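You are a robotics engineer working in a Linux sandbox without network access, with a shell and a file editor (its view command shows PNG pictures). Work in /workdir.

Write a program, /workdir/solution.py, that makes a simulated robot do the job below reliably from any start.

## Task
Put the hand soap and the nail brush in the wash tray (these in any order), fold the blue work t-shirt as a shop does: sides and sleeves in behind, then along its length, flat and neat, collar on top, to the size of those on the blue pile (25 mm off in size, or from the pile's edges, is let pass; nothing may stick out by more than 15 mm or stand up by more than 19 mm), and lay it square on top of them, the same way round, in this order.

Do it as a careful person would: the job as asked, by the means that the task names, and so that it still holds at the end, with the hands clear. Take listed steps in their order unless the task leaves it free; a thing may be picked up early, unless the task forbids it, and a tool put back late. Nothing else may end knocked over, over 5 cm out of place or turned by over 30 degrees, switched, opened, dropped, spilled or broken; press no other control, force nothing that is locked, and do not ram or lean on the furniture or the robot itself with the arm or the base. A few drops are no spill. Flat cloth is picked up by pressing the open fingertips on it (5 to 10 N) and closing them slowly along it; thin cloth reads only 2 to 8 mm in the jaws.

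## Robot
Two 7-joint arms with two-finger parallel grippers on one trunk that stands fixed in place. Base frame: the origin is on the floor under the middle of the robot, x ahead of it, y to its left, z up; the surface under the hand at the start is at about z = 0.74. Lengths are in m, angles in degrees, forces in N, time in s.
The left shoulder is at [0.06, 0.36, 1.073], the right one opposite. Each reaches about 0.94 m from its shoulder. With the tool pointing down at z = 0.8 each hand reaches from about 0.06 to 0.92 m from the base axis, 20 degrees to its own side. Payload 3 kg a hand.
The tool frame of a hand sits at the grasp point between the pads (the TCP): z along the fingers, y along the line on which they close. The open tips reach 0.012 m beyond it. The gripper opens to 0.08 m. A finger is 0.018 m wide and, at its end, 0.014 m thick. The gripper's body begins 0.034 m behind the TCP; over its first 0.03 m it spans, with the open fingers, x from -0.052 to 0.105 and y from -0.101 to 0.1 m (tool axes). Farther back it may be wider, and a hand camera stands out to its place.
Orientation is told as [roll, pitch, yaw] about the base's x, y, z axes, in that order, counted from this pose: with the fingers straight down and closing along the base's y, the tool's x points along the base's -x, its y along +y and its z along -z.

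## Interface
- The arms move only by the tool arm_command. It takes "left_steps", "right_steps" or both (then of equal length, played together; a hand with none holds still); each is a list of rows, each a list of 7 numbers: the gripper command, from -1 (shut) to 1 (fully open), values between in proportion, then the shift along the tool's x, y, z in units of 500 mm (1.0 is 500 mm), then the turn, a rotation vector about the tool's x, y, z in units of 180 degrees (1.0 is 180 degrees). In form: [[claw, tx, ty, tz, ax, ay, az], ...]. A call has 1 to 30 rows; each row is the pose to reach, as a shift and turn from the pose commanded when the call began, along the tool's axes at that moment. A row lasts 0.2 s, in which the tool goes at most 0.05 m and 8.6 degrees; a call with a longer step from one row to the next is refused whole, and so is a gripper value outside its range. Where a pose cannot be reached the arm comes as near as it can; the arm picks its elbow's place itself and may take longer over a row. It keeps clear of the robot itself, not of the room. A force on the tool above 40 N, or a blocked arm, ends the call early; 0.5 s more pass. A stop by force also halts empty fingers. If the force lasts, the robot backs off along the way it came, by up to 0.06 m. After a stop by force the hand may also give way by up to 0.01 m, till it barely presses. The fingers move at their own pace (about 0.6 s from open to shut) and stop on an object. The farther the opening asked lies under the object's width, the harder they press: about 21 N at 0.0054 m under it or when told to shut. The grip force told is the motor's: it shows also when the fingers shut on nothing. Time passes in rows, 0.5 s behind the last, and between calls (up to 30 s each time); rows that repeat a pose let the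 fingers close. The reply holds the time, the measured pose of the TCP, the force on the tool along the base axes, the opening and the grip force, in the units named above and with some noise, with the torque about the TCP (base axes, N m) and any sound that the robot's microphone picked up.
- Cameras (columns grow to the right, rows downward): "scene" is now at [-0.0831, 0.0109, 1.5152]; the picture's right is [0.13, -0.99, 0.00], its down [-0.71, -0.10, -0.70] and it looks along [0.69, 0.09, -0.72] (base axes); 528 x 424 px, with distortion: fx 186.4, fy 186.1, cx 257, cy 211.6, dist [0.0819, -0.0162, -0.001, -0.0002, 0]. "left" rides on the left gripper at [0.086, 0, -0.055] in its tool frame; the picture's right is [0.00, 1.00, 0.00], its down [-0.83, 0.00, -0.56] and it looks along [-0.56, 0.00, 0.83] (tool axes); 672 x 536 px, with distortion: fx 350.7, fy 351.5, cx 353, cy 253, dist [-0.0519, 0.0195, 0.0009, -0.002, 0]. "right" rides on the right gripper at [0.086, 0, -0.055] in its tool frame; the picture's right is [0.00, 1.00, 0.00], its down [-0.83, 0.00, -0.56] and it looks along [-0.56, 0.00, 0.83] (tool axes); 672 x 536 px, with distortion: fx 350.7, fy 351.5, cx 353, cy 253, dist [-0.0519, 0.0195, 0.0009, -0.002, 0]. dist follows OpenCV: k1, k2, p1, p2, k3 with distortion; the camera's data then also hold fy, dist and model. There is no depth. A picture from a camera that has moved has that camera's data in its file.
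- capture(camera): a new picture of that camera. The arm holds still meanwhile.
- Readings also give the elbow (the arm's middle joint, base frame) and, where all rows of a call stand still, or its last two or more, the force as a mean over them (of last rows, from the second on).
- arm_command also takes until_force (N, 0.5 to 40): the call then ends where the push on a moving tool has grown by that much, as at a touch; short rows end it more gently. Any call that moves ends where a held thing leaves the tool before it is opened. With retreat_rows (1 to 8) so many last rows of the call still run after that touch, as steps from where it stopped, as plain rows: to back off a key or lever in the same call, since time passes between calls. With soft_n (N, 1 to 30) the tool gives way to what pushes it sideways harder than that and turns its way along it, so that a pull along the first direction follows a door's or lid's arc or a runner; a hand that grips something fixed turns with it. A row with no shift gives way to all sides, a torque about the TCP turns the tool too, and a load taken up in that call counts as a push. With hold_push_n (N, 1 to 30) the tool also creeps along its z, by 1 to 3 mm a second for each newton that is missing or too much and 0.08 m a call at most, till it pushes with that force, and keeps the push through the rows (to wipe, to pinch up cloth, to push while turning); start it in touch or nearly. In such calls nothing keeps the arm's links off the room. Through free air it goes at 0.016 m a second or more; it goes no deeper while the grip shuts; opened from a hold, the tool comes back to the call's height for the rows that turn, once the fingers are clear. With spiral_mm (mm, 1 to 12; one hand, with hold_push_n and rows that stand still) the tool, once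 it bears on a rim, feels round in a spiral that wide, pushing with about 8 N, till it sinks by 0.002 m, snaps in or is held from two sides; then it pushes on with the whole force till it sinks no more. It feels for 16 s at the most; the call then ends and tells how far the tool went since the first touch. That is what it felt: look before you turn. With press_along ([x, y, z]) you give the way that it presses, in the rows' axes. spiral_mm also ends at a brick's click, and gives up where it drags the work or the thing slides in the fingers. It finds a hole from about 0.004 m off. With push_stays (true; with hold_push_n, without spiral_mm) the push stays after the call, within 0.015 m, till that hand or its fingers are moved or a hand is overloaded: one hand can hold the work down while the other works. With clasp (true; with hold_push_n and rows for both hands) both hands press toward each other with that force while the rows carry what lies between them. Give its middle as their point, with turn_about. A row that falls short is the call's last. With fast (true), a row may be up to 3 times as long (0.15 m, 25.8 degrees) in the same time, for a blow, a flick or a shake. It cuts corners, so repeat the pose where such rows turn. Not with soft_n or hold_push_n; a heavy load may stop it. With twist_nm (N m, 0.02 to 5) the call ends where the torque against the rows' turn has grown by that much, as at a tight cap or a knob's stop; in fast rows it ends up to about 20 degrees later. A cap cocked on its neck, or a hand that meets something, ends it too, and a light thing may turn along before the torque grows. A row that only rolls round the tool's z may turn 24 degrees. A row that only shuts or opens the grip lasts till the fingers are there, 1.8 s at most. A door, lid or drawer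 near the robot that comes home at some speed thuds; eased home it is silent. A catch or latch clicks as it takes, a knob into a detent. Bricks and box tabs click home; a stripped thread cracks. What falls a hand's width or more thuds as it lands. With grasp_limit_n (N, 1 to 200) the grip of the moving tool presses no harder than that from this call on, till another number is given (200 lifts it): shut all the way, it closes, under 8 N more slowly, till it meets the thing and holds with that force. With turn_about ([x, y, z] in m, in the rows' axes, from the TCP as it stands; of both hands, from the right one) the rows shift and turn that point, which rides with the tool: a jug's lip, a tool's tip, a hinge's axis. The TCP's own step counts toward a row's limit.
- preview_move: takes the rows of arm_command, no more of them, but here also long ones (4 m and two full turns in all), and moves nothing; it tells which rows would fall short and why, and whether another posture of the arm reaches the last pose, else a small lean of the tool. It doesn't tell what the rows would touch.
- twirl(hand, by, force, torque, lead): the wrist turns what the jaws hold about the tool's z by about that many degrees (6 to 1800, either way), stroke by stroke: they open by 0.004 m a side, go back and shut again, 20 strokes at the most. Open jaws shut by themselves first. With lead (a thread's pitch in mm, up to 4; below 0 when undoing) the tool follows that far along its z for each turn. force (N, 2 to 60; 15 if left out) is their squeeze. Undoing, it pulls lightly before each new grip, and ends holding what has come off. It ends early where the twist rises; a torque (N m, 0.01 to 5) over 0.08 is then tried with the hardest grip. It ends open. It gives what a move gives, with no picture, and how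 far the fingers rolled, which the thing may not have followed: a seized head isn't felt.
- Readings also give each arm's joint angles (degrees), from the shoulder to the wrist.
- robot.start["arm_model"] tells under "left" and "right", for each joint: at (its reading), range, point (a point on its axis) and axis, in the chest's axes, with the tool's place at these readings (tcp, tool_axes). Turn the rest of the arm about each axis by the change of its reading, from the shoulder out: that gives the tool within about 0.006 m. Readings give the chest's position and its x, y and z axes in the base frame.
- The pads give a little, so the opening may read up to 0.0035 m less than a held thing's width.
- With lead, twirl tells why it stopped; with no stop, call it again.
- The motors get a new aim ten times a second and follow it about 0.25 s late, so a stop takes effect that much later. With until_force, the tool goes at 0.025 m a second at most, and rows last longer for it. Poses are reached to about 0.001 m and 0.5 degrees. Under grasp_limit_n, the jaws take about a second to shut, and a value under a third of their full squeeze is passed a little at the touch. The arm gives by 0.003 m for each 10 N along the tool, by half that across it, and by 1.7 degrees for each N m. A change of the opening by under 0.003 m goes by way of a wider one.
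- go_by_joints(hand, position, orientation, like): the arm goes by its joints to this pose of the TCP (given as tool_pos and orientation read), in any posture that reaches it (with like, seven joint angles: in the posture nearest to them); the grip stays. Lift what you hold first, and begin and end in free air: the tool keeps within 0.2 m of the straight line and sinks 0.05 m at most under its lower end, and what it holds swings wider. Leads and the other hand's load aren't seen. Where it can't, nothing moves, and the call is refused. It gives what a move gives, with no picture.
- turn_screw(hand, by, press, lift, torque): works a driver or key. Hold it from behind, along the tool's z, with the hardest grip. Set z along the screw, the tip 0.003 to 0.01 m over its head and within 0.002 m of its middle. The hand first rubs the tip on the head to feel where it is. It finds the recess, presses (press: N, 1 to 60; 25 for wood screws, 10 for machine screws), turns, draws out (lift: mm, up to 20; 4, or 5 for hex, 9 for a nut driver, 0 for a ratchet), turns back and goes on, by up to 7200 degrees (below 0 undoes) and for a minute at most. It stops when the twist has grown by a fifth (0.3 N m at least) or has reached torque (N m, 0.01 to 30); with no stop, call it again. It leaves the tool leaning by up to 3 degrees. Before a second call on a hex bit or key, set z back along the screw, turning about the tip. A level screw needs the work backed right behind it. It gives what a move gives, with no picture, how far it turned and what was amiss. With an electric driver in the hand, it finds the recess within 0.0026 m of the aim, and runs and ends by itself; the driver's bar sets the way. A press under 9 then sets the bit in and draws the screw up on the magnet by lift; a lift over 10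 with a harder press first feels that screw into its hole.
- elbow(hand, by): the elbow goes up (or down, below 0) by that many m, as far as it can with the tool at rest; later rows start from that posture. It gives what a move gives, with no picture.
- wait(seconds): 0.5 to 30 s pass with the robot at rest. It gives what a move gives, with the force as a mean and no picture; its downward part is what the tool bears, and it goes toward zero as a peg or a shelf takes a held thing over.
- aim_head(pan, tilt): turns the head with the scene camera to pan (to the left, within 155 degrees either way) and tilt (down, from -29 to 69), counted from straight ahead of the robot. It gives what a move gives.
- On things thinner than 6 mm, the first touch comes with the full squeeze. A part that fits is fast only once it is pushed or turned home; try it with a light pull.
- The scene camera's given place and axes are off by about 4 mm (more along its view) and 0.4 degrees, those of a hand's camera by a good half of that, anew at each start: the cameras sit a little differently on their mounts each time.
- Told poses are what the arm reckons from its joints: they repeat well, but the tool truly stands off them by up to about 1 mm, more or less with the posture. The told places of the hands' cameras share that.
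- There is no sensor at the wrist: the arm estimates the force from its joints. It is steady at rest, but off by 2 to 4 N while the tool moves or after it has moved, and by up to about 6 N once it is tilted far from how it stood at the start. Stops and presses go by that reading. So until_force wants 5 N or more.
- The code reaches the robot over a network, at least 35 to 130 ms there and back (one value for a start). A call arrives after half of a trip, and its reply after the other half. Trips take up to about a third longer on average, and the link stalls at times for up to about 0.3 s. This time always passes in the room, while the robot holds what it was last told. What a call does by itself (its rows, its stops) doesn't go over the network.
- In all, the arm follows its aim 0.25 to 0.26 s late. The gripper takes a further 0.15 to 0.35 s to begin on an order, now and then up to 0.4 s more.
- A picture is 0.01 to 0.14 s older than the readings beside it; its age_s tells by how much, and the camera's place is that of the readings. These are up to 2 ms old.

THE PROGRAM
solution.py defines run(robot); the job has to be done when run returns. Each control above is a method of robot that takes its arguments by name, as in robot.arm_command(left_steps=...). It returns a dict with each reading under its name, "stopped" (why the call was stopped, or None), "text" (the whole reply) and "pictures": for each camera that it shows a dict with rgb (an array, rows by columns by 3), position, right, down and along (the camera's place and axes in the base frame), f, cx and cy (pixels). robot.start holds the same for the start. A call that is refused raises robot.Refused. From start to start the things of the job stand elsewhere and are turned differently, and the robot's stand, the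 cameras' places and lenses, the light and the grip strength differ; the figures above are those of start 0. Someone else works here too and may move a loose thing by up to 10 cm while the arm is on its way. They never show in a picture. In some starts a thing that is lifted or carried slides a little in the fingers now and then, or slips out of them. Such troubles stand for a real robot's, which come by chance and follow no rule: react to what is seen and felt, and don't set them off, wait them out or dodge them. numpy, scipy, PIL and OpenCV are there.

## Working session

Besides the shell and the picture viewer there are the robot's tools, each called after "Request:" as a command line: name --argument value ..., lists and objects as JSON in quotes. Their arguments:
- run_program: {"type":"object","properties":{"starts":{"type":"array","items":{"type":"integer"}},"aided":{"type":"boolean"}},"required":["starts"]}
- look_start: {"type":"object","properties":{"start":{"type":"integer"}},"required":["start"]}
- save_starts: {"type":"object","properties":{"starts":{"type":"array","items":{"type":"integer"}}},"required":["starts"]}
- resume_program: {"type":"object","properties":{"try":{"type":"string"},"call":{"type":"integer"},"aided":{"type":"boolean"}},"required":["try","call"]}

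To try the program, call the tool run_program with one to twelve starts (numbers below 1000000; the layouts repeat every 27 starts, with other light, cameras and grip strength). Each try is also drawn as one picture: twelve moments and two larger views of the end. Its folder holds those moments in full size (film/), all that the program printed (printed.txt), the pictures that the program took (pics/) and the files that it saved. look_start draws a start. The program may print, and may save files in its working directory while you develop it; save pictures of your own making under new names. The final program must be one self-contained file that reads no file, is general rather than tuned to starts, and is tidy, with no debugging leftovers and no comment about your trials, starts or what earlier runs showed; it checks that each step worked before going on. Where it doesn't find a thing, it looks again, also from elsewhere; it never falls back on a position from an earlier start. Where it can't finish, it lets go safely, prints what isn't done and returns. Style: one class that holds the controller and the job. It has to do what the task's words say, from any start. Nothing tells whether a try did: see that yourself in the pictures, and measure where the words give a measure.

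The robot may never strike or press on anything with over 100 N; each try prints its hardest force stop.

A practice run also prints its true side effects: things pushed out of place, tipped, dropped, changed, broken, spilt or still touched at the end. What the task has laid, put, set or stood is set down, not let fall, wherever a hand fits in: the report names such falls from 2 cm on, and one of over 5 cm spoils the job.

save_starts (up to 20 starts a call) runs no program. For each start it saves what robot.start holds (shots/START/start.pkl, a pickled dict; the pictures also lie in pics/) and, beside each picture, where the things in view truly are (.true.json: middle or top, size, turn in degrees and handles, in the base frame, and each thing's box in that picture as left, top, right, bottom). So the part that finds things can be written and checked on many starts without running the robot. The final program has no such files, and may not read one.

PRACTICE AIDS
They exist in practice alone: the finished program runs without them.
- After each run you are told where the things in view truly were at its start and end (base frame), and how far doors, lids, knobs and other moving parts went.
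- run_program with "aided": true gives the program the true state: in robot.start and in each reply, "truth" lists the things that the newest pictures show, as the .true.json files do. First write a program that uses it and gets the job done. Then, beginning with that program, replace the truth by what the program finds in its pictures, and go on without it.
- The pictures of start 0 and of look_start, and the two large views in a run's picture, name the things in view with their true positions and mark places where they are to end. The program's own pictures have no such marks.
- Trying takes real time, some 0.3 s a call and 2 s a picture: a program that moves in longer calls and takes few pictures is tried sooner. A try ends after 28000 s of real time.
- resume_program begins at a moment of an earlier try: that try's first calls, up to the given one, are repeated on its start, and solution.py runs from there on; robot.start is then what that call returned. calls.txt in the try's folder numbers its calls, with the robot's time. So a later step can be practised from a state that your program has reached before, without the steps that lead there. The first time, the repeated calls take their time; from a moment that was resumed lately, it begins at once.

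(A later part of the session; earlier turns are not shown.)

```bash
cd /workdir; cat src/a_head.py
```

```text
"""Put the soap and the nail brush in the wash tray, fold the work t-shirt and lay it on the pile.

A hand's pose is the vector [x, y, z, yaw, lean toward +x, lean toward +y] (m, degrees).
A thing on the table is the vector [x, y, heading of its long side, length, width].
"""
import cv2
import numpy as np
from scipy import ndimage
from scipy.spatial.transform import Rotation

HANDS = ("left", "right")
SHOULDER = {"left": np.array([0.06, 0.36, 1.073]), "right": np.array([0.06, -0.36, 1.073])}
FINGERS_DOWN = np.diag([-1.0, 1.0, -1.0])
WIDE = 0.08                     # the gripper's full opening
TIP = 0.012                     # the fingertips reach this far beyond the TCP
TABLE = 0.74
CLOTH = TABLE + 0.004           # top of a shirt that lies flat

# The top view: a grid on a level plane, rows along x and columns along y.
CELL = 0.002
GRID = np.stack(np.meshgrid(np.arange(0.3, 1.3, CELL), np.arange(-0.95, 0.95, CELL), indexing="ij"), -1)

# Colour, rough length and width, and the heights between which the outline is seen.
THINGS = {
    "hand soap": ("green", 0.075, 0.046, 0.744, 0.762),
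    "nail brush": ("wood", 0.084, 0.032, 0.758, 0.765),
    "wash tray": ("yellow", 0.16, 0.14, 0.755, 0.762),
    "pile": ("blue", 0.372, 0.286, 0.762, 0.775),
    "finished pile": ("blue", 0.372, 0.286, 0.762, 0.797),
}
PILE_TOP = 0.779
PILE_AT_HAND = np.array([0.645, -0.35, 16])
TURN_RADIUS = 0.17              # of the pile's friction on the table

# The shirt's cut.
HALF_BODY = 0.25                # from the middle line to a side seam
FOLD_LINE = 0.59                # from hem to shoulder, where a side is folded in
FOLDED_WIDTH = 0.282
SLEEVE_ON_HEAP = (0.0, -0.043)
SLEEVE_HEIGHT = 0.054
SLEEVE_YAW = 37
HEM_ON_HEAP = (0.165, -0.015)
HEM_INSET, HEM_YAW = 0.016, 0
SHOULDER_INSET, SHOULDER_YAW = 0.014, 90


def vec(*values):
    return np.array(values, float)


def unit(heading):
    return vec(np.cos(np.radians(heading)), np.sin(np.radians(heading)))


def heading_of(direction):
    return np.degrees(np.arctan2(direction[1], direction[0]))


def nearest_turn(angle, to, period=360):
    return to + (angle - to + period / 2) % period - period / 2


def pose(xy, z, yaw=0, lean=(0, 0)):
    return vec(xy[0], xy[1], z, yaw, lean[0], lean[1])


def shifted(hand_pose, xy=(0, 0), z=0):
    return hand_pose + pose(xy, z)


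def tilt(lean):
    return Rotation.from_rotvec(np.radians([lean[1], -lean[0], 0]))


def axes_of(hand_pose):
    turn = tilt(hand_pose[4:]) * Rotation.from_euler("z", hand_pose[3], degrees=True)
    return turn.as_matrix() @ FINGERS_DOWN


def turn_between(axes, other):
    return Rotation.from_matrix(axes.T @ other).as_rotvec()


def spare_reach(hand, hand_pose):
    """How much farther the arm could stretch at this pose."""
    along = axes_of(hand_pose)[:, 2]
    arm = SHOULDER[hand] - (hand_pose[:3] - 0.207 * along)
    rise = arm @ along
    return 0.7194 - np.hypot(rise, np.sqrt(arm @ arm - rise * rise) - 0.088)


def reaching(hand, xy, z, yaw, level_tips=False, lean=(0, 0)):
    """The pose with the least added lean that reaches a point; with level_tips both fingertips stay at one height."""
    outward = heading_of(np.array(xy) - SHOULDER[hand][:2])
    way = unit(nearest_turn(yaw, outward, 180) if level_tips else outward)
    options = [pose(xy, z, yaw, lean + way * more) for more in range(0, 110, 2)]
    return max(options, key=lambda option: min(spare_reach(hand, option), 0.01))


def project(picture, points):
    """The pixels at which a picture shows these points."""
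    rays = points - picture["position"]
    depth = np.maximum(rays @ np.array(picture["along"]), 1e-3)
    x, y = rays @ np.array(picture["right"]) / depth, rays @ np.array(picture["down"]) / depth
    k1, k2, p1, p2, k3 = picture["dist"]
    r2 = np.minimum(x * x + y * y, 4)
    gain = 1 + r2 * (k1 + r2 * (k2 + r2 * k3))
    column = picture["f"] * (x * gain + 2 * p1 * x * y + p2 * (r2 + 2 * x * x)) + picture["cx"]
    row = picture["fy"] * (y * gain + 2 * p2 * x * y + p1 * (r2 + 2 * y * y)) + picture["cy"]
    return column.astype(np.float32), row.astype(np.float32)


def top_view(picture, layer, z):
    """A layer of the picture, cast on the level plane at height z."""
    column, row = project(picture, np.dstack([GRID, np.full(GRID.shape[:2], z)]))
    return cv2.remap(layer.astype(np.float32), column, row, cv2.INTER_LINEAR)


def disc(radius):
    side = 2 * int(round(radius / CELL)) + 1
    return cv2.getStructuringElement(cv2.MORPH_ELLIPSE, (side, side))


def grown(mask, radius):
    change = cv2.dilate if radius > 0 else cv2.erode
    return change(mask.astype(np.uint8), disc(abs(radius))) > 0


def patches(mask, least_area):
    """The connected parts of a top view's mask, the largest first."""
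    labels, _ = ndimage.label(mask)
    areas = np.bincount(labels.ravel())[1:] * CELL ** 2
    return [labels == index + 1 for index in np.argsort(-areas) if areas[index] >= least_area]


def box_around(points):
    centre, size, angle = cv2.minAreaRect((points * 1000).astype(np.float32))
    heading = nearest_turn(angle if size[0] >= size[1] else angle + 90, 0, 180)
    return vec(centre[0] / 1000, centre[1] / 1000, heading, max(size) / 1000 + CELL / 2, min(size) / 1000 + CELL / 2)


def in_frame(points, frame):
    """Points as [along, to the left of] a frame [x, y, heading]."""
    return (points - frame[:2]) @ np.stack([unit(frame[2]), unit(frame[2] + 90)], 1)


def from_frame(frame, along, left):
    return frame[:2] + along * unit(frame[2]) + left * unit(frame[2] + 90)


def covered_by(box, margin=0.0):
    return (np.abs(in_frame(GRID, box)) <= box[3:5] / 2 + margin).all(-1)


def profile(points, axis, side):
    """The outline of points on one side (+1 or -1) of an axis: stations across it, and the reach at each."""
    across = np.round(points[:, 1 - axis] / (2 * CELL)).astype(int)
    stations = np.unique(across)
    return stations * 2 * CELL, side * np.array(ndimage.maximum(side * points[:, axis], across - stations[0] + 1, stations - stations[0] + 1))


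def fit_line(stations, values):
    """Slope and offset of the line that most of the values follow."""
    first, second = np.triu_indices(len(stations), max(1, len(stations) // 4))
    slope = np.median((values[second] - values[first]) / (stations[second] - stations[first]))
    return slope, np.median(values - slope * stations)


class Job:
    def __init__(self, robot):
        self.robot = robot
        self.state = robot.start
        self.aim = {hand: self.measured(hand, 0) for hand in HANDS}
        self.gap = {hand: WIDE for hand in HANDS}
        self.table_colour = {}

    # ---- moving ----

    def measured(self, hand, near_yaw):
        turn = Rotation.from_euler("xyz", self.state[hand + "_orientation"], degrees=True)
        along = turn.apply([0, 0, -1])
        lean = unit(heading_of(along)) * np.degrees(np.arccos(np.clip(-along[2], -1, 1)))
        yaw = heading_of((tilt(lean).inv() * turn).apply([1, 0, 0]))
        return vec(*self.state[hand + "_tool_pos"], nearest_turn(yaw, near_yaw), *lean)

    def opening(self, hand):
        return self.state[hand + "_opening"]

    def play(self, rows, **options):
        """Play a list of (pose, opening) for each hand. Tells whether it ran to its end."""
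        count = len(next(iter(rows.values())))
        for first in range(0, count, 30):
            steps = {}
            for hand in rows:
                origin, axes = self.aim[hand][:3], axes_of(self.aim[hand])
                part = rows[hand][first:first + 30]
                steps[hand + "_steps"] = [
                    vec(2 * gap / WIDE - 1, *((goal[:3] - origin) @ axes / 0.5), *(turn_between(axes, axes_of(goal)) / np.pi)).tolist()
                    for goal, gap in part]
            self.state = self.robot.arm_command(**steps, **options)
            for hand in rows:
                goal, self.gap[hand] = rows[hand][first:first + 30][-1]
                actual = self.measured(hand, self.aim[hand][3] if self.state["stopped"] else goal[3])
                strayed = np.linalg.norm(actual[:3] - goal[:3]) > 0.0025 or np.abs(actual[3:] - goal[3:]).max() > 1
                self.aim[hand] = actual if strayed or "hold_push_n" in options else goal
            if self.state["stopped"]:
                return False
        return True

    def move(self, paths, speed=0.23, rest=0, gaps=None, **options):
        """Lead each hand through its poses, both in step, easing in and out."""
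        count = max(map(len, paths.values()))
        keys = {hand: np.array([self.aim[hand], *path, *path[-1:] * (count - len(path))]) for hand, path in paths.items()}
        legs = np.full(count, 1e-3)
        for key in keys.values():
            change = np.diff(key, axis=0)
            turn = np.hypot(change[:, 3], np.linalg.norm(change[:, 4:], axis=1)) + np.abs(change[:, 3]) * key[1:, 4:].any(1) * 0.3
            legs = np.max([legs, np.linalg.norm(change[:, :3], axis=1) / speed, turn / 38], 0)
        times = np.append(0, np.cumsum(legs))
        ramp = min(0.6, times[-1])
        middles = 0.2 * (np.arange(np.ceil((times[-1] + ramp) / 0.2)) + 0.5)
        pace = np.minimum(1, np.minimum(middles, middles[::-1]) / ramp)
        moments = np.append(np.cumsum(pace) / pace.sum(), np.ones(rest)) * times[-1]
        return self.play({hand: [(vec(*(np.interp(moment, times, values) for values in key.T)), (gaps or self.gap).get(hand, self.gap[hand]))
                                 for moment in moments] for hand, key in keys.items()}, **options)

    def travel(self, paths, **options):
        """A move on which nothing should be met."""
        if not self.move(paths, **options):
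            raise RuntimeError(f"a hand was stopped on its way ({self.state['stopped']})")

    def grip(self, gaps, rows=3, **options):
        return self.play({hand: [(self.aim[hand], gap)] * rows for hand, gap in gaps.items()}, **options)

    def pinch(self, spots, gap, push=7):
        """Press the open fingertips on flat cloth and shut them along it. Tells the hands that caught nothing."""
        gaps = dict.fromkeys(spots, gap)
        self.travel({hand: [shifted(spot, z=0.05), shifted(spot, z=0.012)] for hand, spot in spots.items()}, gaps=gaps)
        self.move({hand: [spot] for hand, spot in spots.items()}, speed=0.05)
        self.play({hand: [(self.aim[hand], step) for step in (gap, gap / 2, 0)] for hand in spots}, hold_push_n=push)
        self.move({hand: [shifted(self.aim[hand], z=0.006)] for hand in spots}, rest=2)
        return [hand for hand in spots if self.opening(hand) < 0.0012]

    # ---- seeing ----

    def look(self, hand):
        """A picture from a hand's camera, with a mask for each colour of the job."""
        picture = dict(self.robot.capture(camera=hand)["pictures"][hand])
        return self.sort_colours(hand, picture)

    def sort_colours(self, hand, picture):
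        colour = np.log(cv2.GaussianBlur(picture["rgb"].astype(np.float32), (0, 0), 1) + 4)
        clear = np.zeros(colour.shape[:2], bool)
        clear[2:342, 2:-2] = True          # the fingers fill the rows below
        if hand not in self.table_colour:
            samples = colour[clear]
            self.table_colour[hand] = np.median(samples[samples[:, 0] > np.percentile(samples[:, 0], 70)], 0)
        red, green, blue = np.moveaxis(colour - self.table_colour[hand], -1, 0)
        lit = clear & (green > -2)
        picture["masks"] = {
            "clear": clear,
            "blue": clear & (blue - red > 0.36) & (blue - green > 0.15),
            "green": lit & (green - red > 0.2) & (green - blue > 0.05),
            "wood": lit & (green - red < -0.1) & (blue - red < -0.24) & (green - blue < 0.48),
            "yellow": lit & (green - blue > 0.55),
            "table": clear & (green > -0.45) & (np.abs(blue - red) < 0.15),
        }
        return picture

    @staticmethod
    def seen(picture, colour, *heights):
        """Where a colour lies in the top view; with several heights, the ground plan of a thing that spans them."""
        return np.all([top_view(picture, picture["masks"][colour], z) > 0.5 for z in heights], 0)

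    def spot(self, picture, name):
        """Where a picture shows the whole of a thing, or None."""
        colour, length, width, low, high = THINGS[name]
        mask = ndimage.binary_fill_holes(grown(grown(self.seen(picture, colour, low, high), 0.002), -0.002))
        mask = grown(grown(mask, -width / 8), width / 8)
        hidden = grown(~self.seen(picture, "clear", low, high), 0.002)
        for patch in patches(mask, 0.55 * length * width):
            box = box_around(GRID[patch])
            filled = patch.sum() * CELL ** 2 / (box[3] * box[4])
            if filled > 0.8 and np.abs(box[3:] / (length, width) - 1).max() < 0.25 and not (patch & hidden).any():
                return box
        return None

    def survey(self, views):
        """Raise the hands over these places across the table and take a picture with each."""
        low = {hand: [shifted(self.aim[hand], z=0.08)] for hand in views if self.aim[hand][2] < TABLE + 0.1}
        self.travel({hand: low.get(hand, [self.aim[hand]]) + [pose((0.55, y), 1.25)] for hand, y in views.items()},
                    gaps=dict.fromkeys(views, WIDE))
        return [self.look(hand) for hand in views]

    def find(self, name, pictures=()):
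        """Find a thing in the pictures at hand, else look for it from other places."""
        for views in (None, {"left": 0.25, "right": -0.4}, {"left": 0.55, "right": -0.1}, {"left": 0.0, "right": -0.6}):
            for picture in self.survey(views) if views else pictures:
                box = self.spot(picture, name)
                if box is not None:
                    return box
        raise RuntimeError(f"the {name} is not to be seen")

    def shirt_in(self, picture, *heights):
        """The shirt's outline in the top view: the largest blue patch on the table beside the pile."""
        mask = ndimage.binary_fill_holes(self.seen(picture, "blue", *heights))
        mask &= ~covered_by(self.pile, 0.02) & (GRID[..., 1] < self.table_end)
        found = patches(grown(grown(mask, -0.004), 0.004), 0.02)
        return found[0] if found else None

    def take_stock(self):
        pictures = self.survey({"left": 0.25, "right": -0.4})
        table = patches(grown(grown(self.seen(pictures[0], "table", TABLE), -0.01), 0.01), 0.05)
        if not table:
            raise RuntimeError("the table is not to be seen")
        self.table_front = np.percentile(profile(GRID[table[0]], 0, -1)[1], 30) - 0.002
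        self.table_end = np.percentile(profile(GRID[table[0]], 1, 1)[1], 70)
        self.tray = self.tray_home = self.find("wash tray", pictures)
        self.pile = self.pile_home = self.find("pile", pictures[::-1])
        return pictures
```

```bash
cd /workdir; cat src/b_tray.py
```

```text
    # ---- the soap and the nail brush ----

    def aside(self, hand):
        """The way that takes the other hand out of this one's way."""
        other = HANDS[hand == "left"]
        return {other: [pose((0.5, SHOULDER[other][1] * 1.45), 1.08, self.aim[other][3])]}

    def lies_in_tray(self, item):
        corners = np.array([from_frame(item, a * item[3] / 2, b * item[4] / 2) for a in (-1, 1) for b in (-1, 1)])
        return (np.abs(in_frame(corners, self.tray)) < self.tray[3:] / 2 - 0.001).all()

    def pick(self, hand, name, item, off_centre):
        """Look at the item from close by and grip it across its width. Tells whether it is held."""
        for _ in range(3):
            yaw = nearest_turn(item[2], -90 if hand == "left" else 90, 180)
            self.travel({hand: [pose(item, TABLE + 0.13, yaw)], **self.aside(hand)}, gaps={hand: WIDE})
            before, item = item, self.spot(self.look(hand), name)
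            if item is None:
                return False
            if np.linalg.norm(item[:2] - before[:2]) < 0.03:
                break
        width = max(item[4], THINGS[name][2])
        grasp = pose(from_frame(item, off_centre, 0), TABLE + 0.018, nearest_turn(item[2], yaw, 180))
        if spare_reach(hand, grasp) < 0:
            return False
        self.travel({hand: [shifted(grasp, z=0.06), shifted(grasp, z=0.03)]}, gaps={hand: min(width + 0.018, WIDE)})
        self.move({hand: [grasp]}, until_force=8)
        if self.aim[hand][2] > grasp[2] + 0.007:
            return False
        self.grip({hand: 0}, rows=6)
        if abs(self.opening(hand) - width) > 0.009:
            self.grip({hand: min(width + 0.018, WIDE)})
            return False
        return True

    def carry(self, hand, way, floor):
        """Carry the held item just over the things on the table and set it down. Tells whether it got there."""
        width, start = self.opening(hand), self.aim[hand]
        lifted = start[2] + 0.04
        path = [shifted(start, z=0.04)] + [pose(xy, lifted, yaw) for xy, yaw in way]
        down = shifted(path[-1], z=floor - TABLE - 0.04)
        if not self.move({hand: path + [shifted(down, z=0.02)]}, speed=0.18) or self.opening(hand) < width - 0.01:
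            if self.opening(hand) < 0.01:
                return False
            down = pose(self.aim[hand], start[2], self.aim[hand][3])
        self.move({hand: [shifted(down, z=-0.006)]}, until_force=6)
        if self.aim[hand][2] > down[2] + 0.01 and floor > TABLE and self.opening(hand) > 0.01:
            self.move({hand: [pose(self.aim[hand], lifted, self.aim[hand][3]), pose(*way[-2][:1], lifted, way[-2][1])]}, speed=0.15)
            self.move({hand: [pose(self.aim[hand], start[2] - 0.006, self.aim[hand][3])]}, until_force=6)
        self.grip({hand: min(width + 0.014, WIDE)}, rows=4)
        return True

    def handover_place(self, picture):
        """The freest place near the table's front that both hands reach."""
        taken = ~self.seen(picture, "clear", TABLE) | (GRID[..., 0] < self.table_front)
        for colour in ("blue", "green", "wood", "yellow"):
            taken |= grown(grown(self.seen(picture, colour, TABLE + 0.015), -0.004), 0.004)
        room = ndimage.distance_transform_edt(~taken)
        for hand in HANDS:
            room[np.linalg.norm(GRID - SHOULDER[hand][:2], axis=-1) > 0.76] = 0
        return GRID[np.unravel_index(room.argmax(), room.shape)]

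    def stow(self, name, item, slot):
        """Put an item in the tray, slot from its middle; the right hand passes on what the left cannot reach."""
        for attempt in range(8):
            if self.lies_in_tray(item):
                return
            hand = "left" if spare_reach("left", pose(item, TABLE + 0.018)) > 0.012 else "right"
            if hand == "right":
                place = self.handover_place(self.survey({"right": -0.15, "left": 0.45})[0])
                way, floor = [(place, 90)], TABLE
            else:
                lane, yaw = self.table_front + 0.055, self.tray[2] - 90
                way = [((lane, item[1]), yaw), ((lane, self.tray[1] - 0.15), yaw), (from_frame(self.tray, slot, 0), yaw)]
                floor = TABLE + 0.004
            arrived = self.pick(hand, name, item, (0, 0, 0.012, -0.012)[attempt % 4]) and self.carry(hand, way, floor)
            here = self.aim[hand]
            self.travel({hand: [shifted(here, z=0.08), pose(here, TABLE + 0.26, here[3])]})
            picture = self.look(hand)
            item = self.find(name, [picture])
            if hand == "left" and arrived:
                self.tray = self.tray_home = self.find("wash tray", [picture])
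        if not self.lies_in_tray(item):
            raise RuntimeError(f"the {name} could not be put in the tray")

    def fill_tray(self, pictures):
        slots = {"hand soap": 0.029, "nail brush": -0.036}
        items = {name: self.find(name, pictures) for name in slots}
        for name in sorted(slots, key=lambda name: -items[name][1]):
            self.stow(name, items[name], slots[name])

    # ---- sliding the tray and the pile ----

    @staticmethod
    def stroke(hand, box, goal, side, lean, share):
        """The poses that push a box toward its goal, at side degrees from its heading; off centre, so that it turns too."""
        frame = vec(*box[:2], box[2] + side)
        depth, width = box[3:5] if side == 0 else box[4:2:-1]
        length = (goal[:2] - box[:2]) @ unit(goal[2] + side)
        most = share * np.degrees(length * max(width / 2 - 0.055, 0) / TURN_RADIUS ** 2)
        turn = np.clip(goal[2] - box[2], -most, most)
        off_centre = -np.radians(turn) / length * TURN_RADIUS ** 2
        length /= np.cos(np.radians(goal[2] - box[2] - turn / 2))
        yaw = nearest_turn(frame[2], 45 if hand == "right" else -45, 180)
        path = []
        for part in (0, 0, 0.3, 0.7, 1):
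            now = vec(*frame[:2] + part * length * unit(frame[2] + part * turn / 2), frame[2] + part * turn)
            behind = depth / 2 + 0.009 + lean * 0.0002 + (0 if path else 0.02)
            path.append(pose(from_frame(now, -behind, off_centre), TABLE + 0.015 + lean * 0.0001, yaw + part * turn, lean * unit(now[2])))
        return path

    def shove(self, hand, box, goal, side, lean=0):
        """Push a box along the table with two open fingertips, low on its side."""
        strokes = [self.stroke(hand, box, goal, side, lean, share) for share in (1, 0.6, 0.3, 0)]
        start, *path = max(strokes, key=lambda path: min(0, *(spare_reach(hand, place) for place in path)))
        self.travel({hand: [shifted(start, z=0.12), shifted(start, z=0.03)], **self.aside(hand)}, gaps={hand: WIDE})
        if self.move({hand: [start]}, until_force=8):
            self.move({hand: path}, speed=0.1)
        clear = shifted(self.aim[hand], -0.015 * unit(box[2] + side), 0.004)
        self.travel({hand: [clear, shifted(clear, z=0.08)]})

    def slide_tray(self, y):
        """Push the tray along the table's front, till its middle is at y."""
        goal = vec(self.tray_home[0], y, self.tray_home[2])
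        for _ in range(3):
            if abs(y - self.tray[1]) < 0.012:
                return
            self.shove("left", self.tray, goal, 90 * np.sign(y - self.tray[1]))
            self.travel({"left": [pose((self.tray[0] - 0.06, y), TABLE + 0.26, -45)]})
            self.tray = self.find("wash tray", [self.look("left")])
        if abs(y - self.tray[1]) > 0.025:
            raise RuntimeError("the wash tray does not slide")

    def view_pile(self, near, name="pile"):
        self.travel({"right": [pose((min(near[0] - 0.22, 0.56), near[1]), 1.25)]}, gaps={"right": WIDE})
        self.pile = self.find(name, [self.look("right")])

    def drag_pile(self, xy):
        """Draw the pile to xy by pressing on its top."""
        way, yaw = xy - self.pile[:2], self.pile[2] + 20
        press = reaching("right", from_frame(self.pile, -0.02, 0), PILE_TOP - 0.001, yaw, level_tips=True, lean=12 * unit(yaw))
        self.travel({"right": [shifted(press, z=0.09), shifted(press, z=0.02)], **self.aside("right")}, gaps={"right": WIDE})
        if self.move({"right": [press]}, speed=0.02):
            self.aim["right"] = press
            self.move({"right": [shifted(press, way * (1.03 + 0.005 / np.linalg.norm(way)))]}, speed=0.06)
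        self.travel({"right": [shifted(self.aim["right"], z=0.07)]})

    def fetch_pile(self):
        """Bring the pile to where both hands reach over it."""
        self.view_pile(self.pile)
        self.pile_home = self.pile
        for _ in range(7):
            turn = max(PILE_AT_HAND[2] - self.pile[2], 0)
            goal = vec(*PILE_AT_HAND[:2], self.pile[2] + turn)
            run_up = np.radians(turn) * TURN_RADIUS ** 2 / 0.12 if turn > 5 else 0
            ahead, left = in_frame(goal[:2] - run_up * unit(goal[2] + 90 - turn / 2), self.pile)
            if np.hypot(ahead, left) > (0.03 if run_up else 0.02):
                self.drag_pile(from_frame(self.pile, ahead, left))
                self.view_pile(from_frame(self.pile, ahead, left))
            elif run_up:
                self.shove("right", self.pile, goal, 90)
                self.view_pile(goal)
            else:
                return
        raise RuntimeError("the pile does not slide")

    def return_pile(self, name):
        """Push the pile back to its place, with the fingers leaning clear of the shirt on it."""
        home = self.pile_home
        for _ in range(6):
            ahead, left = -in_frame(self.pile[:2], home)
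            if abs(left) < 0.015 and ahead < 0.015:
                return
            side = 90 * np.sign(left) if abs(left) >= 0.015 else 0
            self.shove("right", self.pile, home, side, lean=20)
            self.view_pile(from_frame(home, -ahead * (side != 0), 0), name)
        if np.linalg.norm(self.pile[:2] - home[:2]) > 0.035:
            raise RuntimeError("the pile does not slide back")
```

```bash
cd /workdir; cat src/c_spread.py; cat dev/devjob.py; cat dev/mk2.sh; cat dev/r2.py; cat dev/r5.py
```

```text
    # ---- spreading the shirt ----

    def find_shirt(self, y, *heights):
        for view in (y, y + 0.1, y - 0.1):
            picture = self.survey({"left": view, "right": view - 0.65})[0]
            mask = self.shirt_in(picture, *heights)
            if mask is not None:
                return picture, mask
        raise RuntimeError("the shirt is not to be seen")

    @staticmethod
    def corner_near(mask, xy, radius):
        """A place to pinch just inside the outline's sharpest corner near xy, or None."""
        cover = cv2.filter2D(mask.astype(np.float32), -1, disc(0.022) / disc(0.022).sum())
        distance = np.linalg.norm(GRID - xy, axis=-1)
        score = np.where(mask & (distance < radius), cover + 2 * distance, np.inf)
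        tip = np.unravel_index(score.argmin(), score.shape)
        if not score[tip] < 0.6:
            return None
        inward = GRID[mask & (np.linalg.norm(GRID - GRID[tip], axis=-1) < 0.025)].mean(0) - GRID[tip]
        return GRID[tip] + 0.016 * inward / np.linalg.norm(inward)

    def take_sleeve(self, heap):
        """Nip the flap that lies on top of the heap, no deeper than it takes to catch it."""
        xy = from_frame(heap, *SLEEVE_ON_HEAP)
        for z in TABLE + SLEEVE_HEIGHT - vec(0, 0.009, 0.018, 0.027):
            nip = reaching("right", xy, z, heap[2] + SLEEVE_YAW)
            self.travel({"right": [shifted(nip, z=0.06), nip]}, gaps={"right": 0.05})
            self.grip({"right": 0}, rows=1)
            self.move({"right": [shifted(nip, (0, -0.03), 0.04)]})
            if self.opening("right") > 0.0012:
                return
        raise RuntimeError("the sleeve could not be taken")

    def take_hem_corner(self, xy):
        for _ in range(3):
            self.travel({"left": [pose(xy + (0, 0.03), TABLE + 0.14)]}, gaps={"left": WIDE})
            mask = grown(grown(self.seen(self.look("left"), "blue", CLOTH + 0.006), -0.002), 0.002)
            corner = self.corner_near(mask, xy, 0.05)
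            if corner is not None and not self.pinch({"left": reaching("left", corner, CLOTH + TIP, 0, level_tips=True)}, 0.056):
                return
        raise RuntimeError("the hem's corner could not be taken")

    def take_from_heap(self):
        """Take one side of the shirt: the sleeve's end in the right hand, the hem's corner in the left."""
        points = GRID[self.find_shirt(0.15, CLOTH, TABLE + 0.03)[1]]
        axis = np.linalg.eigh(np.cov(points.T))[1][:, 1]
        axis *= -np.sign((((points - points.mean(0)) @ axis) ** 3).mean())     # toward the broad end
        heap = vec(*points.mean(0), heading_of(axis))
        corner = from_frame(heap, *HEM_ON_HEAP)
        self.travel({"left": [pose(corner + (-0.05, 0.2), TABLE + 0.2)],
                     "right": [pose(heap[:2] + (-0.03, -0.1), TABLE + 0.2, heap[2] + SLEEVE_YAW)]})
        self.take_sleeve(heap)
        self.travel({"right": [pose(from_frame(heap, -0.14, 0), TABLE + 0.15, 180)]})
        self.take_hem_corner(corner)

    def holding(self):
        if min(self.opening(hand) for hand in HANDS) < 0.0012:
            raise RuntimeError("the shirt slipped from a hand")

    def lead(self, places, **options):
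        """Move the cloth in both hands through places: for each a pair of (xy, z)."""
        self.move({hand: [reaching(hand, *place[side], self.yaws[side]) for place in places] for side, hand in enumerate(HANDS)}, **options)
        self.holding()

    def let_go(self, gap, ways):
        """Open both hands and draw them off the cloth, each along its way."""
        self.grip(dict.fromkeys(HANDS, gap))
        self.travel({hand: [shifted(self.aim[hand], way, 0.01), shifted(self.aim[hand], way, 0.09)] for hand, way in zip(HANDS, ways)})

    def lay_open(self):
        """Let the shirt hang from its side, then draw it over the table's front edge, so that it lies smooth, face up."""
        span, edge, slant = 0.535, self.table_front, 0.16
        right = max(-0.13, self.pile[1] + 0.27)
        self.yaws = (0, 180)
        self.lead([(((0.7, 0.25), 1.0), ((0.7, -0.15), 1.1)), (((0.55, 0.36), 1.3), ((0.55, -0.16), 1.41))])
        self.lead([(((edge - 0.075, right + span - slant), TABLE + 0.24), ((edge - 0.075, right - slant), TABLE + 0.26))])
        places = []
        for drawn, slope, rest in ((0.25, 70, 0.9), (0.25, 45, 0.7), (0.26, 25, 0.5), (0.29, 10, 0.3), (0.335, 3, 0)):
            ends = [(edge, CLOTH + 0.004) + (drawn + extra) * unit(slope) for extra in (0, 0.02)]
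            places.append([((x, right + y - slant * rest), z) for (x, z), y in zip(ends, (span, 0))])
        self.lead(places)
        self.let_go(0.04, [(0, 0.04), (0, -0.04)])

    def side_fold_line(self, picture, mask):
        """The ends, at hem and shoulder, of the line on which the far side folds in; None if the shirt does not lie open."""
        points = GRID[mask & (GRID[..., 0] > self.table_front + 0.01)]
        ys, far = profile(points, 0, 1)
        seam = (ys < ys[-1] - 0.08) & (ys > ys[-1] - 0.38)
        if seam.sum() < 40:
            return None
        slope, offset = fit_line(ys[seam], far[seam])
        frame = vec(offset, 0, heading_of((slope, 1)))         # on the side seam, heading toward the hem
        local = in_frame(points, frame)
        line = local[np.abs(local[:, 1] - (HALF_BODY - FOLDED_WIDTH / 2)) < 0.008]
        if not len(line):
            return None
        hem, shoulder = line[:, 0].max(), line[:, 0].min()
        sleeve = -local[local[:, 0] < shoulder + 0.15, 1].min()
        if abs(hem - shoulder - FOLD_LINE) > 0.045 or not 0.03 < sleeve < 0.11:
            return None
        return [from_frame(frame, end, HALF_BODY - FOLDED_WIDTH / 2) for end in (hem, shoulder)]

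    def spread_shirt(self):
        self.take_from_heap()
        self.lay_open()

    # ---- folding ----

    def tighten(self):
        """Draw the hands apart until the cloth between them is taut."""
        apart = self.aim["left"][:2] - self.aim["right"][:2]
        apart /= np.linalg.norm(apart)
        self.move({"left": [shifted(self.aim["left"], apart * 0.03)], "right": [shifted(self.aim["right"], -apart * 0.03)]}, until_force=5)
        self.holding()
        return np.linalg.norm(self.aim["left"][:2] - self.aim["right"][:2])

    def fold_sides(self):
        """Lift the shirt by the far fold line, lay the near side down backward, then the middle over both sides."""
        line = self.side_fold_line(*self.find_shirt(0.17, CLOTH))
        if line is None:
            raise RuntimeError("the shirt does not lie open")
        hem, shoulder = line
        along = (hem - shoulder) / np.linalg.norm(hem - shoulder)
        turn = heading_of(along) - 90
        spots = {"left": reaching("left", hem - HEM_INSET * along, CLOTH + TIP - 0.001, turn + HEM_YAW, level_tips=True),
                 "right": reaching("right", shoulder + SHOULDER_INSET * along, CLOTH + TIP, turn + SHOULDER_YAW, level_tips=True)}
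        self.travel({hand: [shifted(spot, z=0.15)] for hand, spot in spots.items()})
        if self.pinch(spots, 0.045):
            raise RuntimeError("the fold line could not be pinched")
        self.yaws = (HEM_YAW, SHOULDER_YAW)
        span = np.linalg.norm(spots["left"][:2] - spots["right"][:2]) - 0.01
        right, far = -0.04, self.table_front + 0.308

        def at(x, height):
            return ((x, right + span), TABLE + TIP + height), ((x, right), TABLE + TIP + height)

        self.lead([at(far - 0.11, 0.2), at(far - 0.085, 0.52)])
        span = self.tighten() - 0.004
        self.lead([at(far - 0.185, 0.39), at(far - 0.325, 0.275)], speed=0.15)
        self.lead([at(far - 0.26, 0.26), at(far, 0.01)], speed=0.15)
        self.let_go(0.034, [(0.005, 0.04), (0.005, -0.04)])


import time, traceback, json
np.set_printoptions(suppress=True, precision=3, linewidth=200)
T0 = time.time()


def note(*a):
    with open("log.txt", "a") as f:
        print(*a, file=f)


class Dev(Job):
    calls = 0

    def __init__(self, robot):
        if "clock" not in robot.start:
            robot.start = robot.wait(seconds=0.5)
        super().__init__(robot)
        for h in HANDS:
            o = self.opening(h)
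            self.gap[h] = 0 if o < 0.02 else WIDE if o > 0.07 else o

    def play(self, rows, **options):
        goal = {h: r[-1][0] for h, r in rows.items()}
        ok = super().play(rows, **options)
        self.calls += (len(next(iter(rows.values()))) + 29) // 30
        s = self.state
        who = [f.name for f in traceback.extract_stack()[:-1] if f.name not in ("play", "move", "travel", "run", "<module>") and "runpy" not in f.filename]
        note(f"#{self.calls} t={s['clock']:.1f} r={time.time()-T0:.0f}", ">".join(who[-2:]), options or "", "STOP " + str(s["stopped"])[:70] if s["stopped"] else "")
        for h in rows:
            m = self.measured(h, self.aim[h][3]); e = m - goal[h]
            off = f" OFF {e}" if np.linalg.norm(e[:3]) > 0.004 or np.abs(e[3:]).max() > 2 else ""
            note("     ", h[0], m[:3], m[3:].round(), "op", self.opening(h), "F", s[h + "_force"], off)
            if s["stopped"] or "OFF" in off: note("        q", s[h + "_joint angles"])
        t = [l for l in s["text"].split("\n") if not l.startswith(("left_", "right_", "clock", "chest", "head"))]
        if s["stopped"] or any(np.linalg.norm(self.measured(h, 0)[:3] - goal[h][:3]) > 0.02 for h in rows): note("        TEXT", " | ".join(t)[:600])
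        return ok

    def look(self, hand):
        p = self.snap(hand)
        return self.sort_colours(hand, dict(p))

    def snap(self, cam):
        s = self.robot.capture(camera=cam); self.calls += 1
        t = s.get("truth"); t = (t["things"] if isinstance(t, dict) else t) or []
        sh = [x for x in t if x["name"] == "blue work t-shirt" and "own_corners" in x]
        note(f"#{self.calls} pic {cam}", {k: sh[0][k] for k in ("own_corners", "neck", "top_z")} if sh else "")
        for x in t:
            if x["name"] == "folded blue t-shirt" and x["centre"][2] > 0.76: note("      true pile", x["centre"], x["yaw"] + 90)
        return s["pictures"][cam]

    def spot(self, picture, name):
        b = super().spot(picture, name)
        note("   spot", name, b)
        return b


def guarded(job, *steps):
    try:
        for step in steps:
            step()
    except Exception:
        note(traceback.format_exc()); print(traceback.format_exc()[-300:])
#!/bin/bash
cat /workdir/src/[a-y]_*.py /workdir/dev/devjob.py "$@" > /workdir/solution.py; python -c "import ast;ast.parse(open('/workdir/solution.py').read())"

def run(robot):
    global SLEEVE_HEIGHT, SLEEVE_YAW, SLEEVE_ON_HEAP, HEM_YAW, HEM_INSET, SHOULDER_YAW, SHOULDER_INSET
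    n = which(robot)
    if n in (3, 15): SLEEVE_ON_HEAP = (0.02, -0.05)
    if n in (15, 17): SLEEVE_HEIGHT = 0.047
    if n in (3, 11, 25): SHOULDER_YAW, SHOULDER_INSET = 180, 0.016
    if n in (15, 11): HEM_YAW, HEM_INSET = -90, 0.004
    j = Dev(robot)
    guarded(j, lambda: j.fill_tray(j.take_stock()), lambda: j.slide_tray(j.table_end - 0.055), j.take_from_heap, j.lay_open, j.fold_sides)
    j.survey({"left": 0.25, "right": -0.4})

def run(robot):
    n = which(robot)
    j = Dev(robot)
    yf, rl = [(0.20, 30), (0.20, 45), (0.29, 45), (0.29, 30), (0.20, 15), (0.29, 60)][n]
    half = 0.135
    def at(c, z, th, ll, lr):
        d = unit(th + 90); c = np.array(c)
        return reaching("left", c + half * d, z, th - 90, lean=-ll * d), reaching("right", c - half * d, z, th + 90, lean=lr * d)
    def lead(*P, **k):
        for p in P: note("   key", p[0], round(spare_reach("left", p[0]), 3), p[1], round(spare_reach("right", p[1]), 3))
        ok = j.move({"left": [p[0] for p in P], "right": [p[1] for p in P]}, **k)
        note("   elbows", j.state["left_elbow"], j.state["right_elbow"], j.state["left_joint angles"], j.state["right_joint angles"])
        if not ok: raise RuntimeError(j.state["stopped"])
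    def go():
        p = at((0.705, yf), 0.85, -90, 0, rl)
        j.travel({"left": [pose((0.72, 0.42), 1.05, -90), shifted(p[0], (0, 0.05), 0.08)], "right": [pose((0.55, -0.25), 1.0), shifted(p[1], (0, -0.25), 0.02)]})
        lead(p)
        lead(at((0.705, yf), 0.79, -90, 0, rl))
        lead(at((0.69, yf - 0.04), 0.87, -85, 0, rl), at((0.68, yf - 0.17), 1.03, -70, 0, rl))
        lead(at((0.68, -0.08), 1.15, -45, 10, 35), at((0.75, -0.17), 1.19, -5, 20, 20), at((0.87, -0.275), 1.19, 30, 30, 10))
        lead(at((0.70, -0.37), 1.0, 30, 30, 20), at((0.539, -0.463), 0.82, 30, 30, 30))
        j.snap("scene")
    guarded(j, go)
```

```bash
cd /workdir; ls runs | tail -40 | tr '\n' ' '; echo; ls runs/013_start17 runs/013_start17/pics | tr '\n' ' '; echo; tail -5 runs/013_start17/calls.txt; cat dev/ov.py; cat dev/which.py; cat dev/r7.py
```

```text
014_start11 014_start2 014_start3 014_start4 014_start5 014_start6 014_start7 014_start8 014_start9 015_start17 016_start0 016_start1 016_start2 016_start3 016_start4 016_start5 017_start12 017_start7 017_start8 017_start9 018_start0 018_start12 018_start3 018_start4 018_start5 018_start8 019_start0 019_start3 019_start5 019_start8 020_start0 020_start3 020_start4 020_start8 021_start0 021_start12 021_start7 021_start8 022_start0 022_start8 
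runs/013_start17: calls.txt film film.png log.txt pics printed.txt solution.py  runs/013_start17/pics: 000_left.json 000_left.png 000_right.json 000_right.png 000_scene.json 000_scene.png 002_left.json 002_left.png 003_right.json 003_right.png 006_left.json 006_left.png 016_left.json 016_left.png 019_left.json 019_left.png 030_left.json 030_left.png 036_left.json 036_left.png 039_left.json 039_left.png 040_right.json 040_right.png 051_left.json 051_left.png 065_left.json 065_left.png 066_right.json 066_right.png 082_left.json 082_left.png 083_right.json 083_right.png 
59 154.9 s arm_command
60 157.2 s arm_command
61 161.2 s arm_command
62 161.3 s capture
63 161.4 s capture
# ov.py out res x0 x1 y0 y1 z cols files...   top views
import sys; sys.path.insert(0,'/workdir/dev')
from vis import *
out=sys.argv[1]; res,x0,x1,y0,y1,z=map(float,sys.argv[2:8]); cols=int(sys.argv[8])
ims=[]
for f in sys.argv[9:]:
    c=load(f); g=150/np.percentile(c['rgb'].max(2),75)
    im=ortho(c,z,(x0,x1),(y0,y1),res,gain=g*1.35)
    cv2.putText(im,f.replace('runs/','').replace('/pics','')[:-4],(30,14),0,0.45,(0,0,0),1,cv2.LINE_AA); ims.append(im)
while len(ims)%cols: ims.append(np.zeros_like(ims[0]))
save(out,np.vstack([np.hstack(ims[i:i+cols]) for i in range(0,len(ims),cols)]))

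STARTS = {0: (0.465, 0.245, 0.623, -0.306), 1: (0.617, 0.253, 0.526, -0.303), 2: (0.602, 0.261, 0.539, -0.216), 3: (0.509, 0.238, 0.496, -0.217), 4: (0.501, 0.215, 0.485, -0.294), 5: (0.525, 0.171, 0.517, -0.202), 6: (0.585, 0.184, 0.524, -0.249), 7: (0.644, 0.163, 0.517, -0.297), 8: (0.617, 0.261, 0.612, -0.336), 9: (0.584, 0.246, 0.571, -0.321), 10: (0.645, 0.228, 0.53, -0.285), 11: (0.515, 0.227, 0.539, -0.201), 12: (0.663, 0.223, 0.572, -0.331), 13: (0.556, 0.23, 0.575, -0.241), 14: (0.632, 0.224, 0.519, -0.265), 15: (0.578, 0.223, 0.549, -0.257), 16: (0.495, 0.183, 0.521, -0.292), 17: (0.608, 0.248, 0.587, -0.257), 18: (0.558, 0.245, 0.485, -0.273), 19: (0.585, 0.263, 0.535, -0.336), 20: (0.627, 0.207, 0.551, -0.277), 21: (0.512, 0.206, 0.576, -0.302), 22: (0.621, 0.187, 0.557, -0.347), 23: (0.526, 0.205, 0.606, -0.262), 24: (0.593, 0.173, 0.512, -0.259), 25: (0.45, 0.311, 0.549, -0.131), 26: (0.652, 0.185, 0.567, -0.202), 27: (0.638, 0.283, 0.506, -0.253), 28: (0.526, 0.168, 0.618, -0.226)}
def which(robot):
    v = np.array(list(robot.start['left_tool_pos'][:2]) + list(robot.start['right_tool_pos'][:2]))
    return min(STARTS, key=lambda s: np.abs(np.array(STARTS[s]) - v).sum())

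def run(robot):
    n = which(robot)
    j = Dev(robot)
    j.view_pile((0.8, -0.5))
    c = j.pile[:2].copy()
    for k, (head, yaw, lean, z, speed) in enumerate([(141, 32, 12, 0.778, 0.06), (-39, 32, 12, 0.778, 0.06), (180, 0, 12, 0.778, 0.06), (0, 0, 12, 0.778, 0.06), (141, 32, 12, 0.781, 0.02), (-39, 32, 12, 0.781, 0.02), (141, 0, 0, 0.779, 0.06), (-39, 0, 0, 0.779, 0.06)]):
        press = pose(c - (0.04, 0), z, yaw, lean * unit(yaw))
        j.travel({"right": [shifted(press, z=0.04), shifted(press, z=0.02)]})
        if j.move({"right": [press]}, speed=0.02):
            j.aim["right"] = press
            ok = j.move({"right": [shifted(press, 0.05 * unit(head))]}, speed=speed)
            note("RESULT", k, ok)
            c += j.aim["right"][:2] - press[:2]
        j.travel({"right": [shifted(j.aim["right"], z=0.04)]})
    j.view_pile(c)
```

```bash
cd /workdir; python dev/ov.py tmp/s17.png 0.001 0.5 1.1 -0.75 0.72 0.744 1 runs/013_start17/pics/082_left.png runs/013_start17/pics/083_right.png; grep -h "hardest" runs/02[0-2]_*/printed.txt runs/01[7-9]_*/printed.txt | head -30; cat runs/015_start17/log.txt | head -30
```

```text
{'left': array([   0.825,   -0.028,    0.757, -180.   ,   30.   ,    0.   ]), 'right': array([ 0.61 , -0.028,  0.757,  0.   , 12.   ,  0.   ])}
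#2 t=170.0 r=1160   STOP stopped in row 3 (left hand): the arm was blocked (arm near the other 
      l [0.784 0.064 0.902] [-180.   20.    0.] op 0.0799 F [-0.1, 0.3, -1.8]  OFF [ -0.041   0.092   0.045   0.035 -10.3     0.204]
      r [ 0.592 -0.118  0.902] [-0.  8.  0.] op 0.0797 F [0.3, -2.4, -0.2]  OFF [-0.018 -0.09   0.045 -0.187 -4.399  0.174]
```

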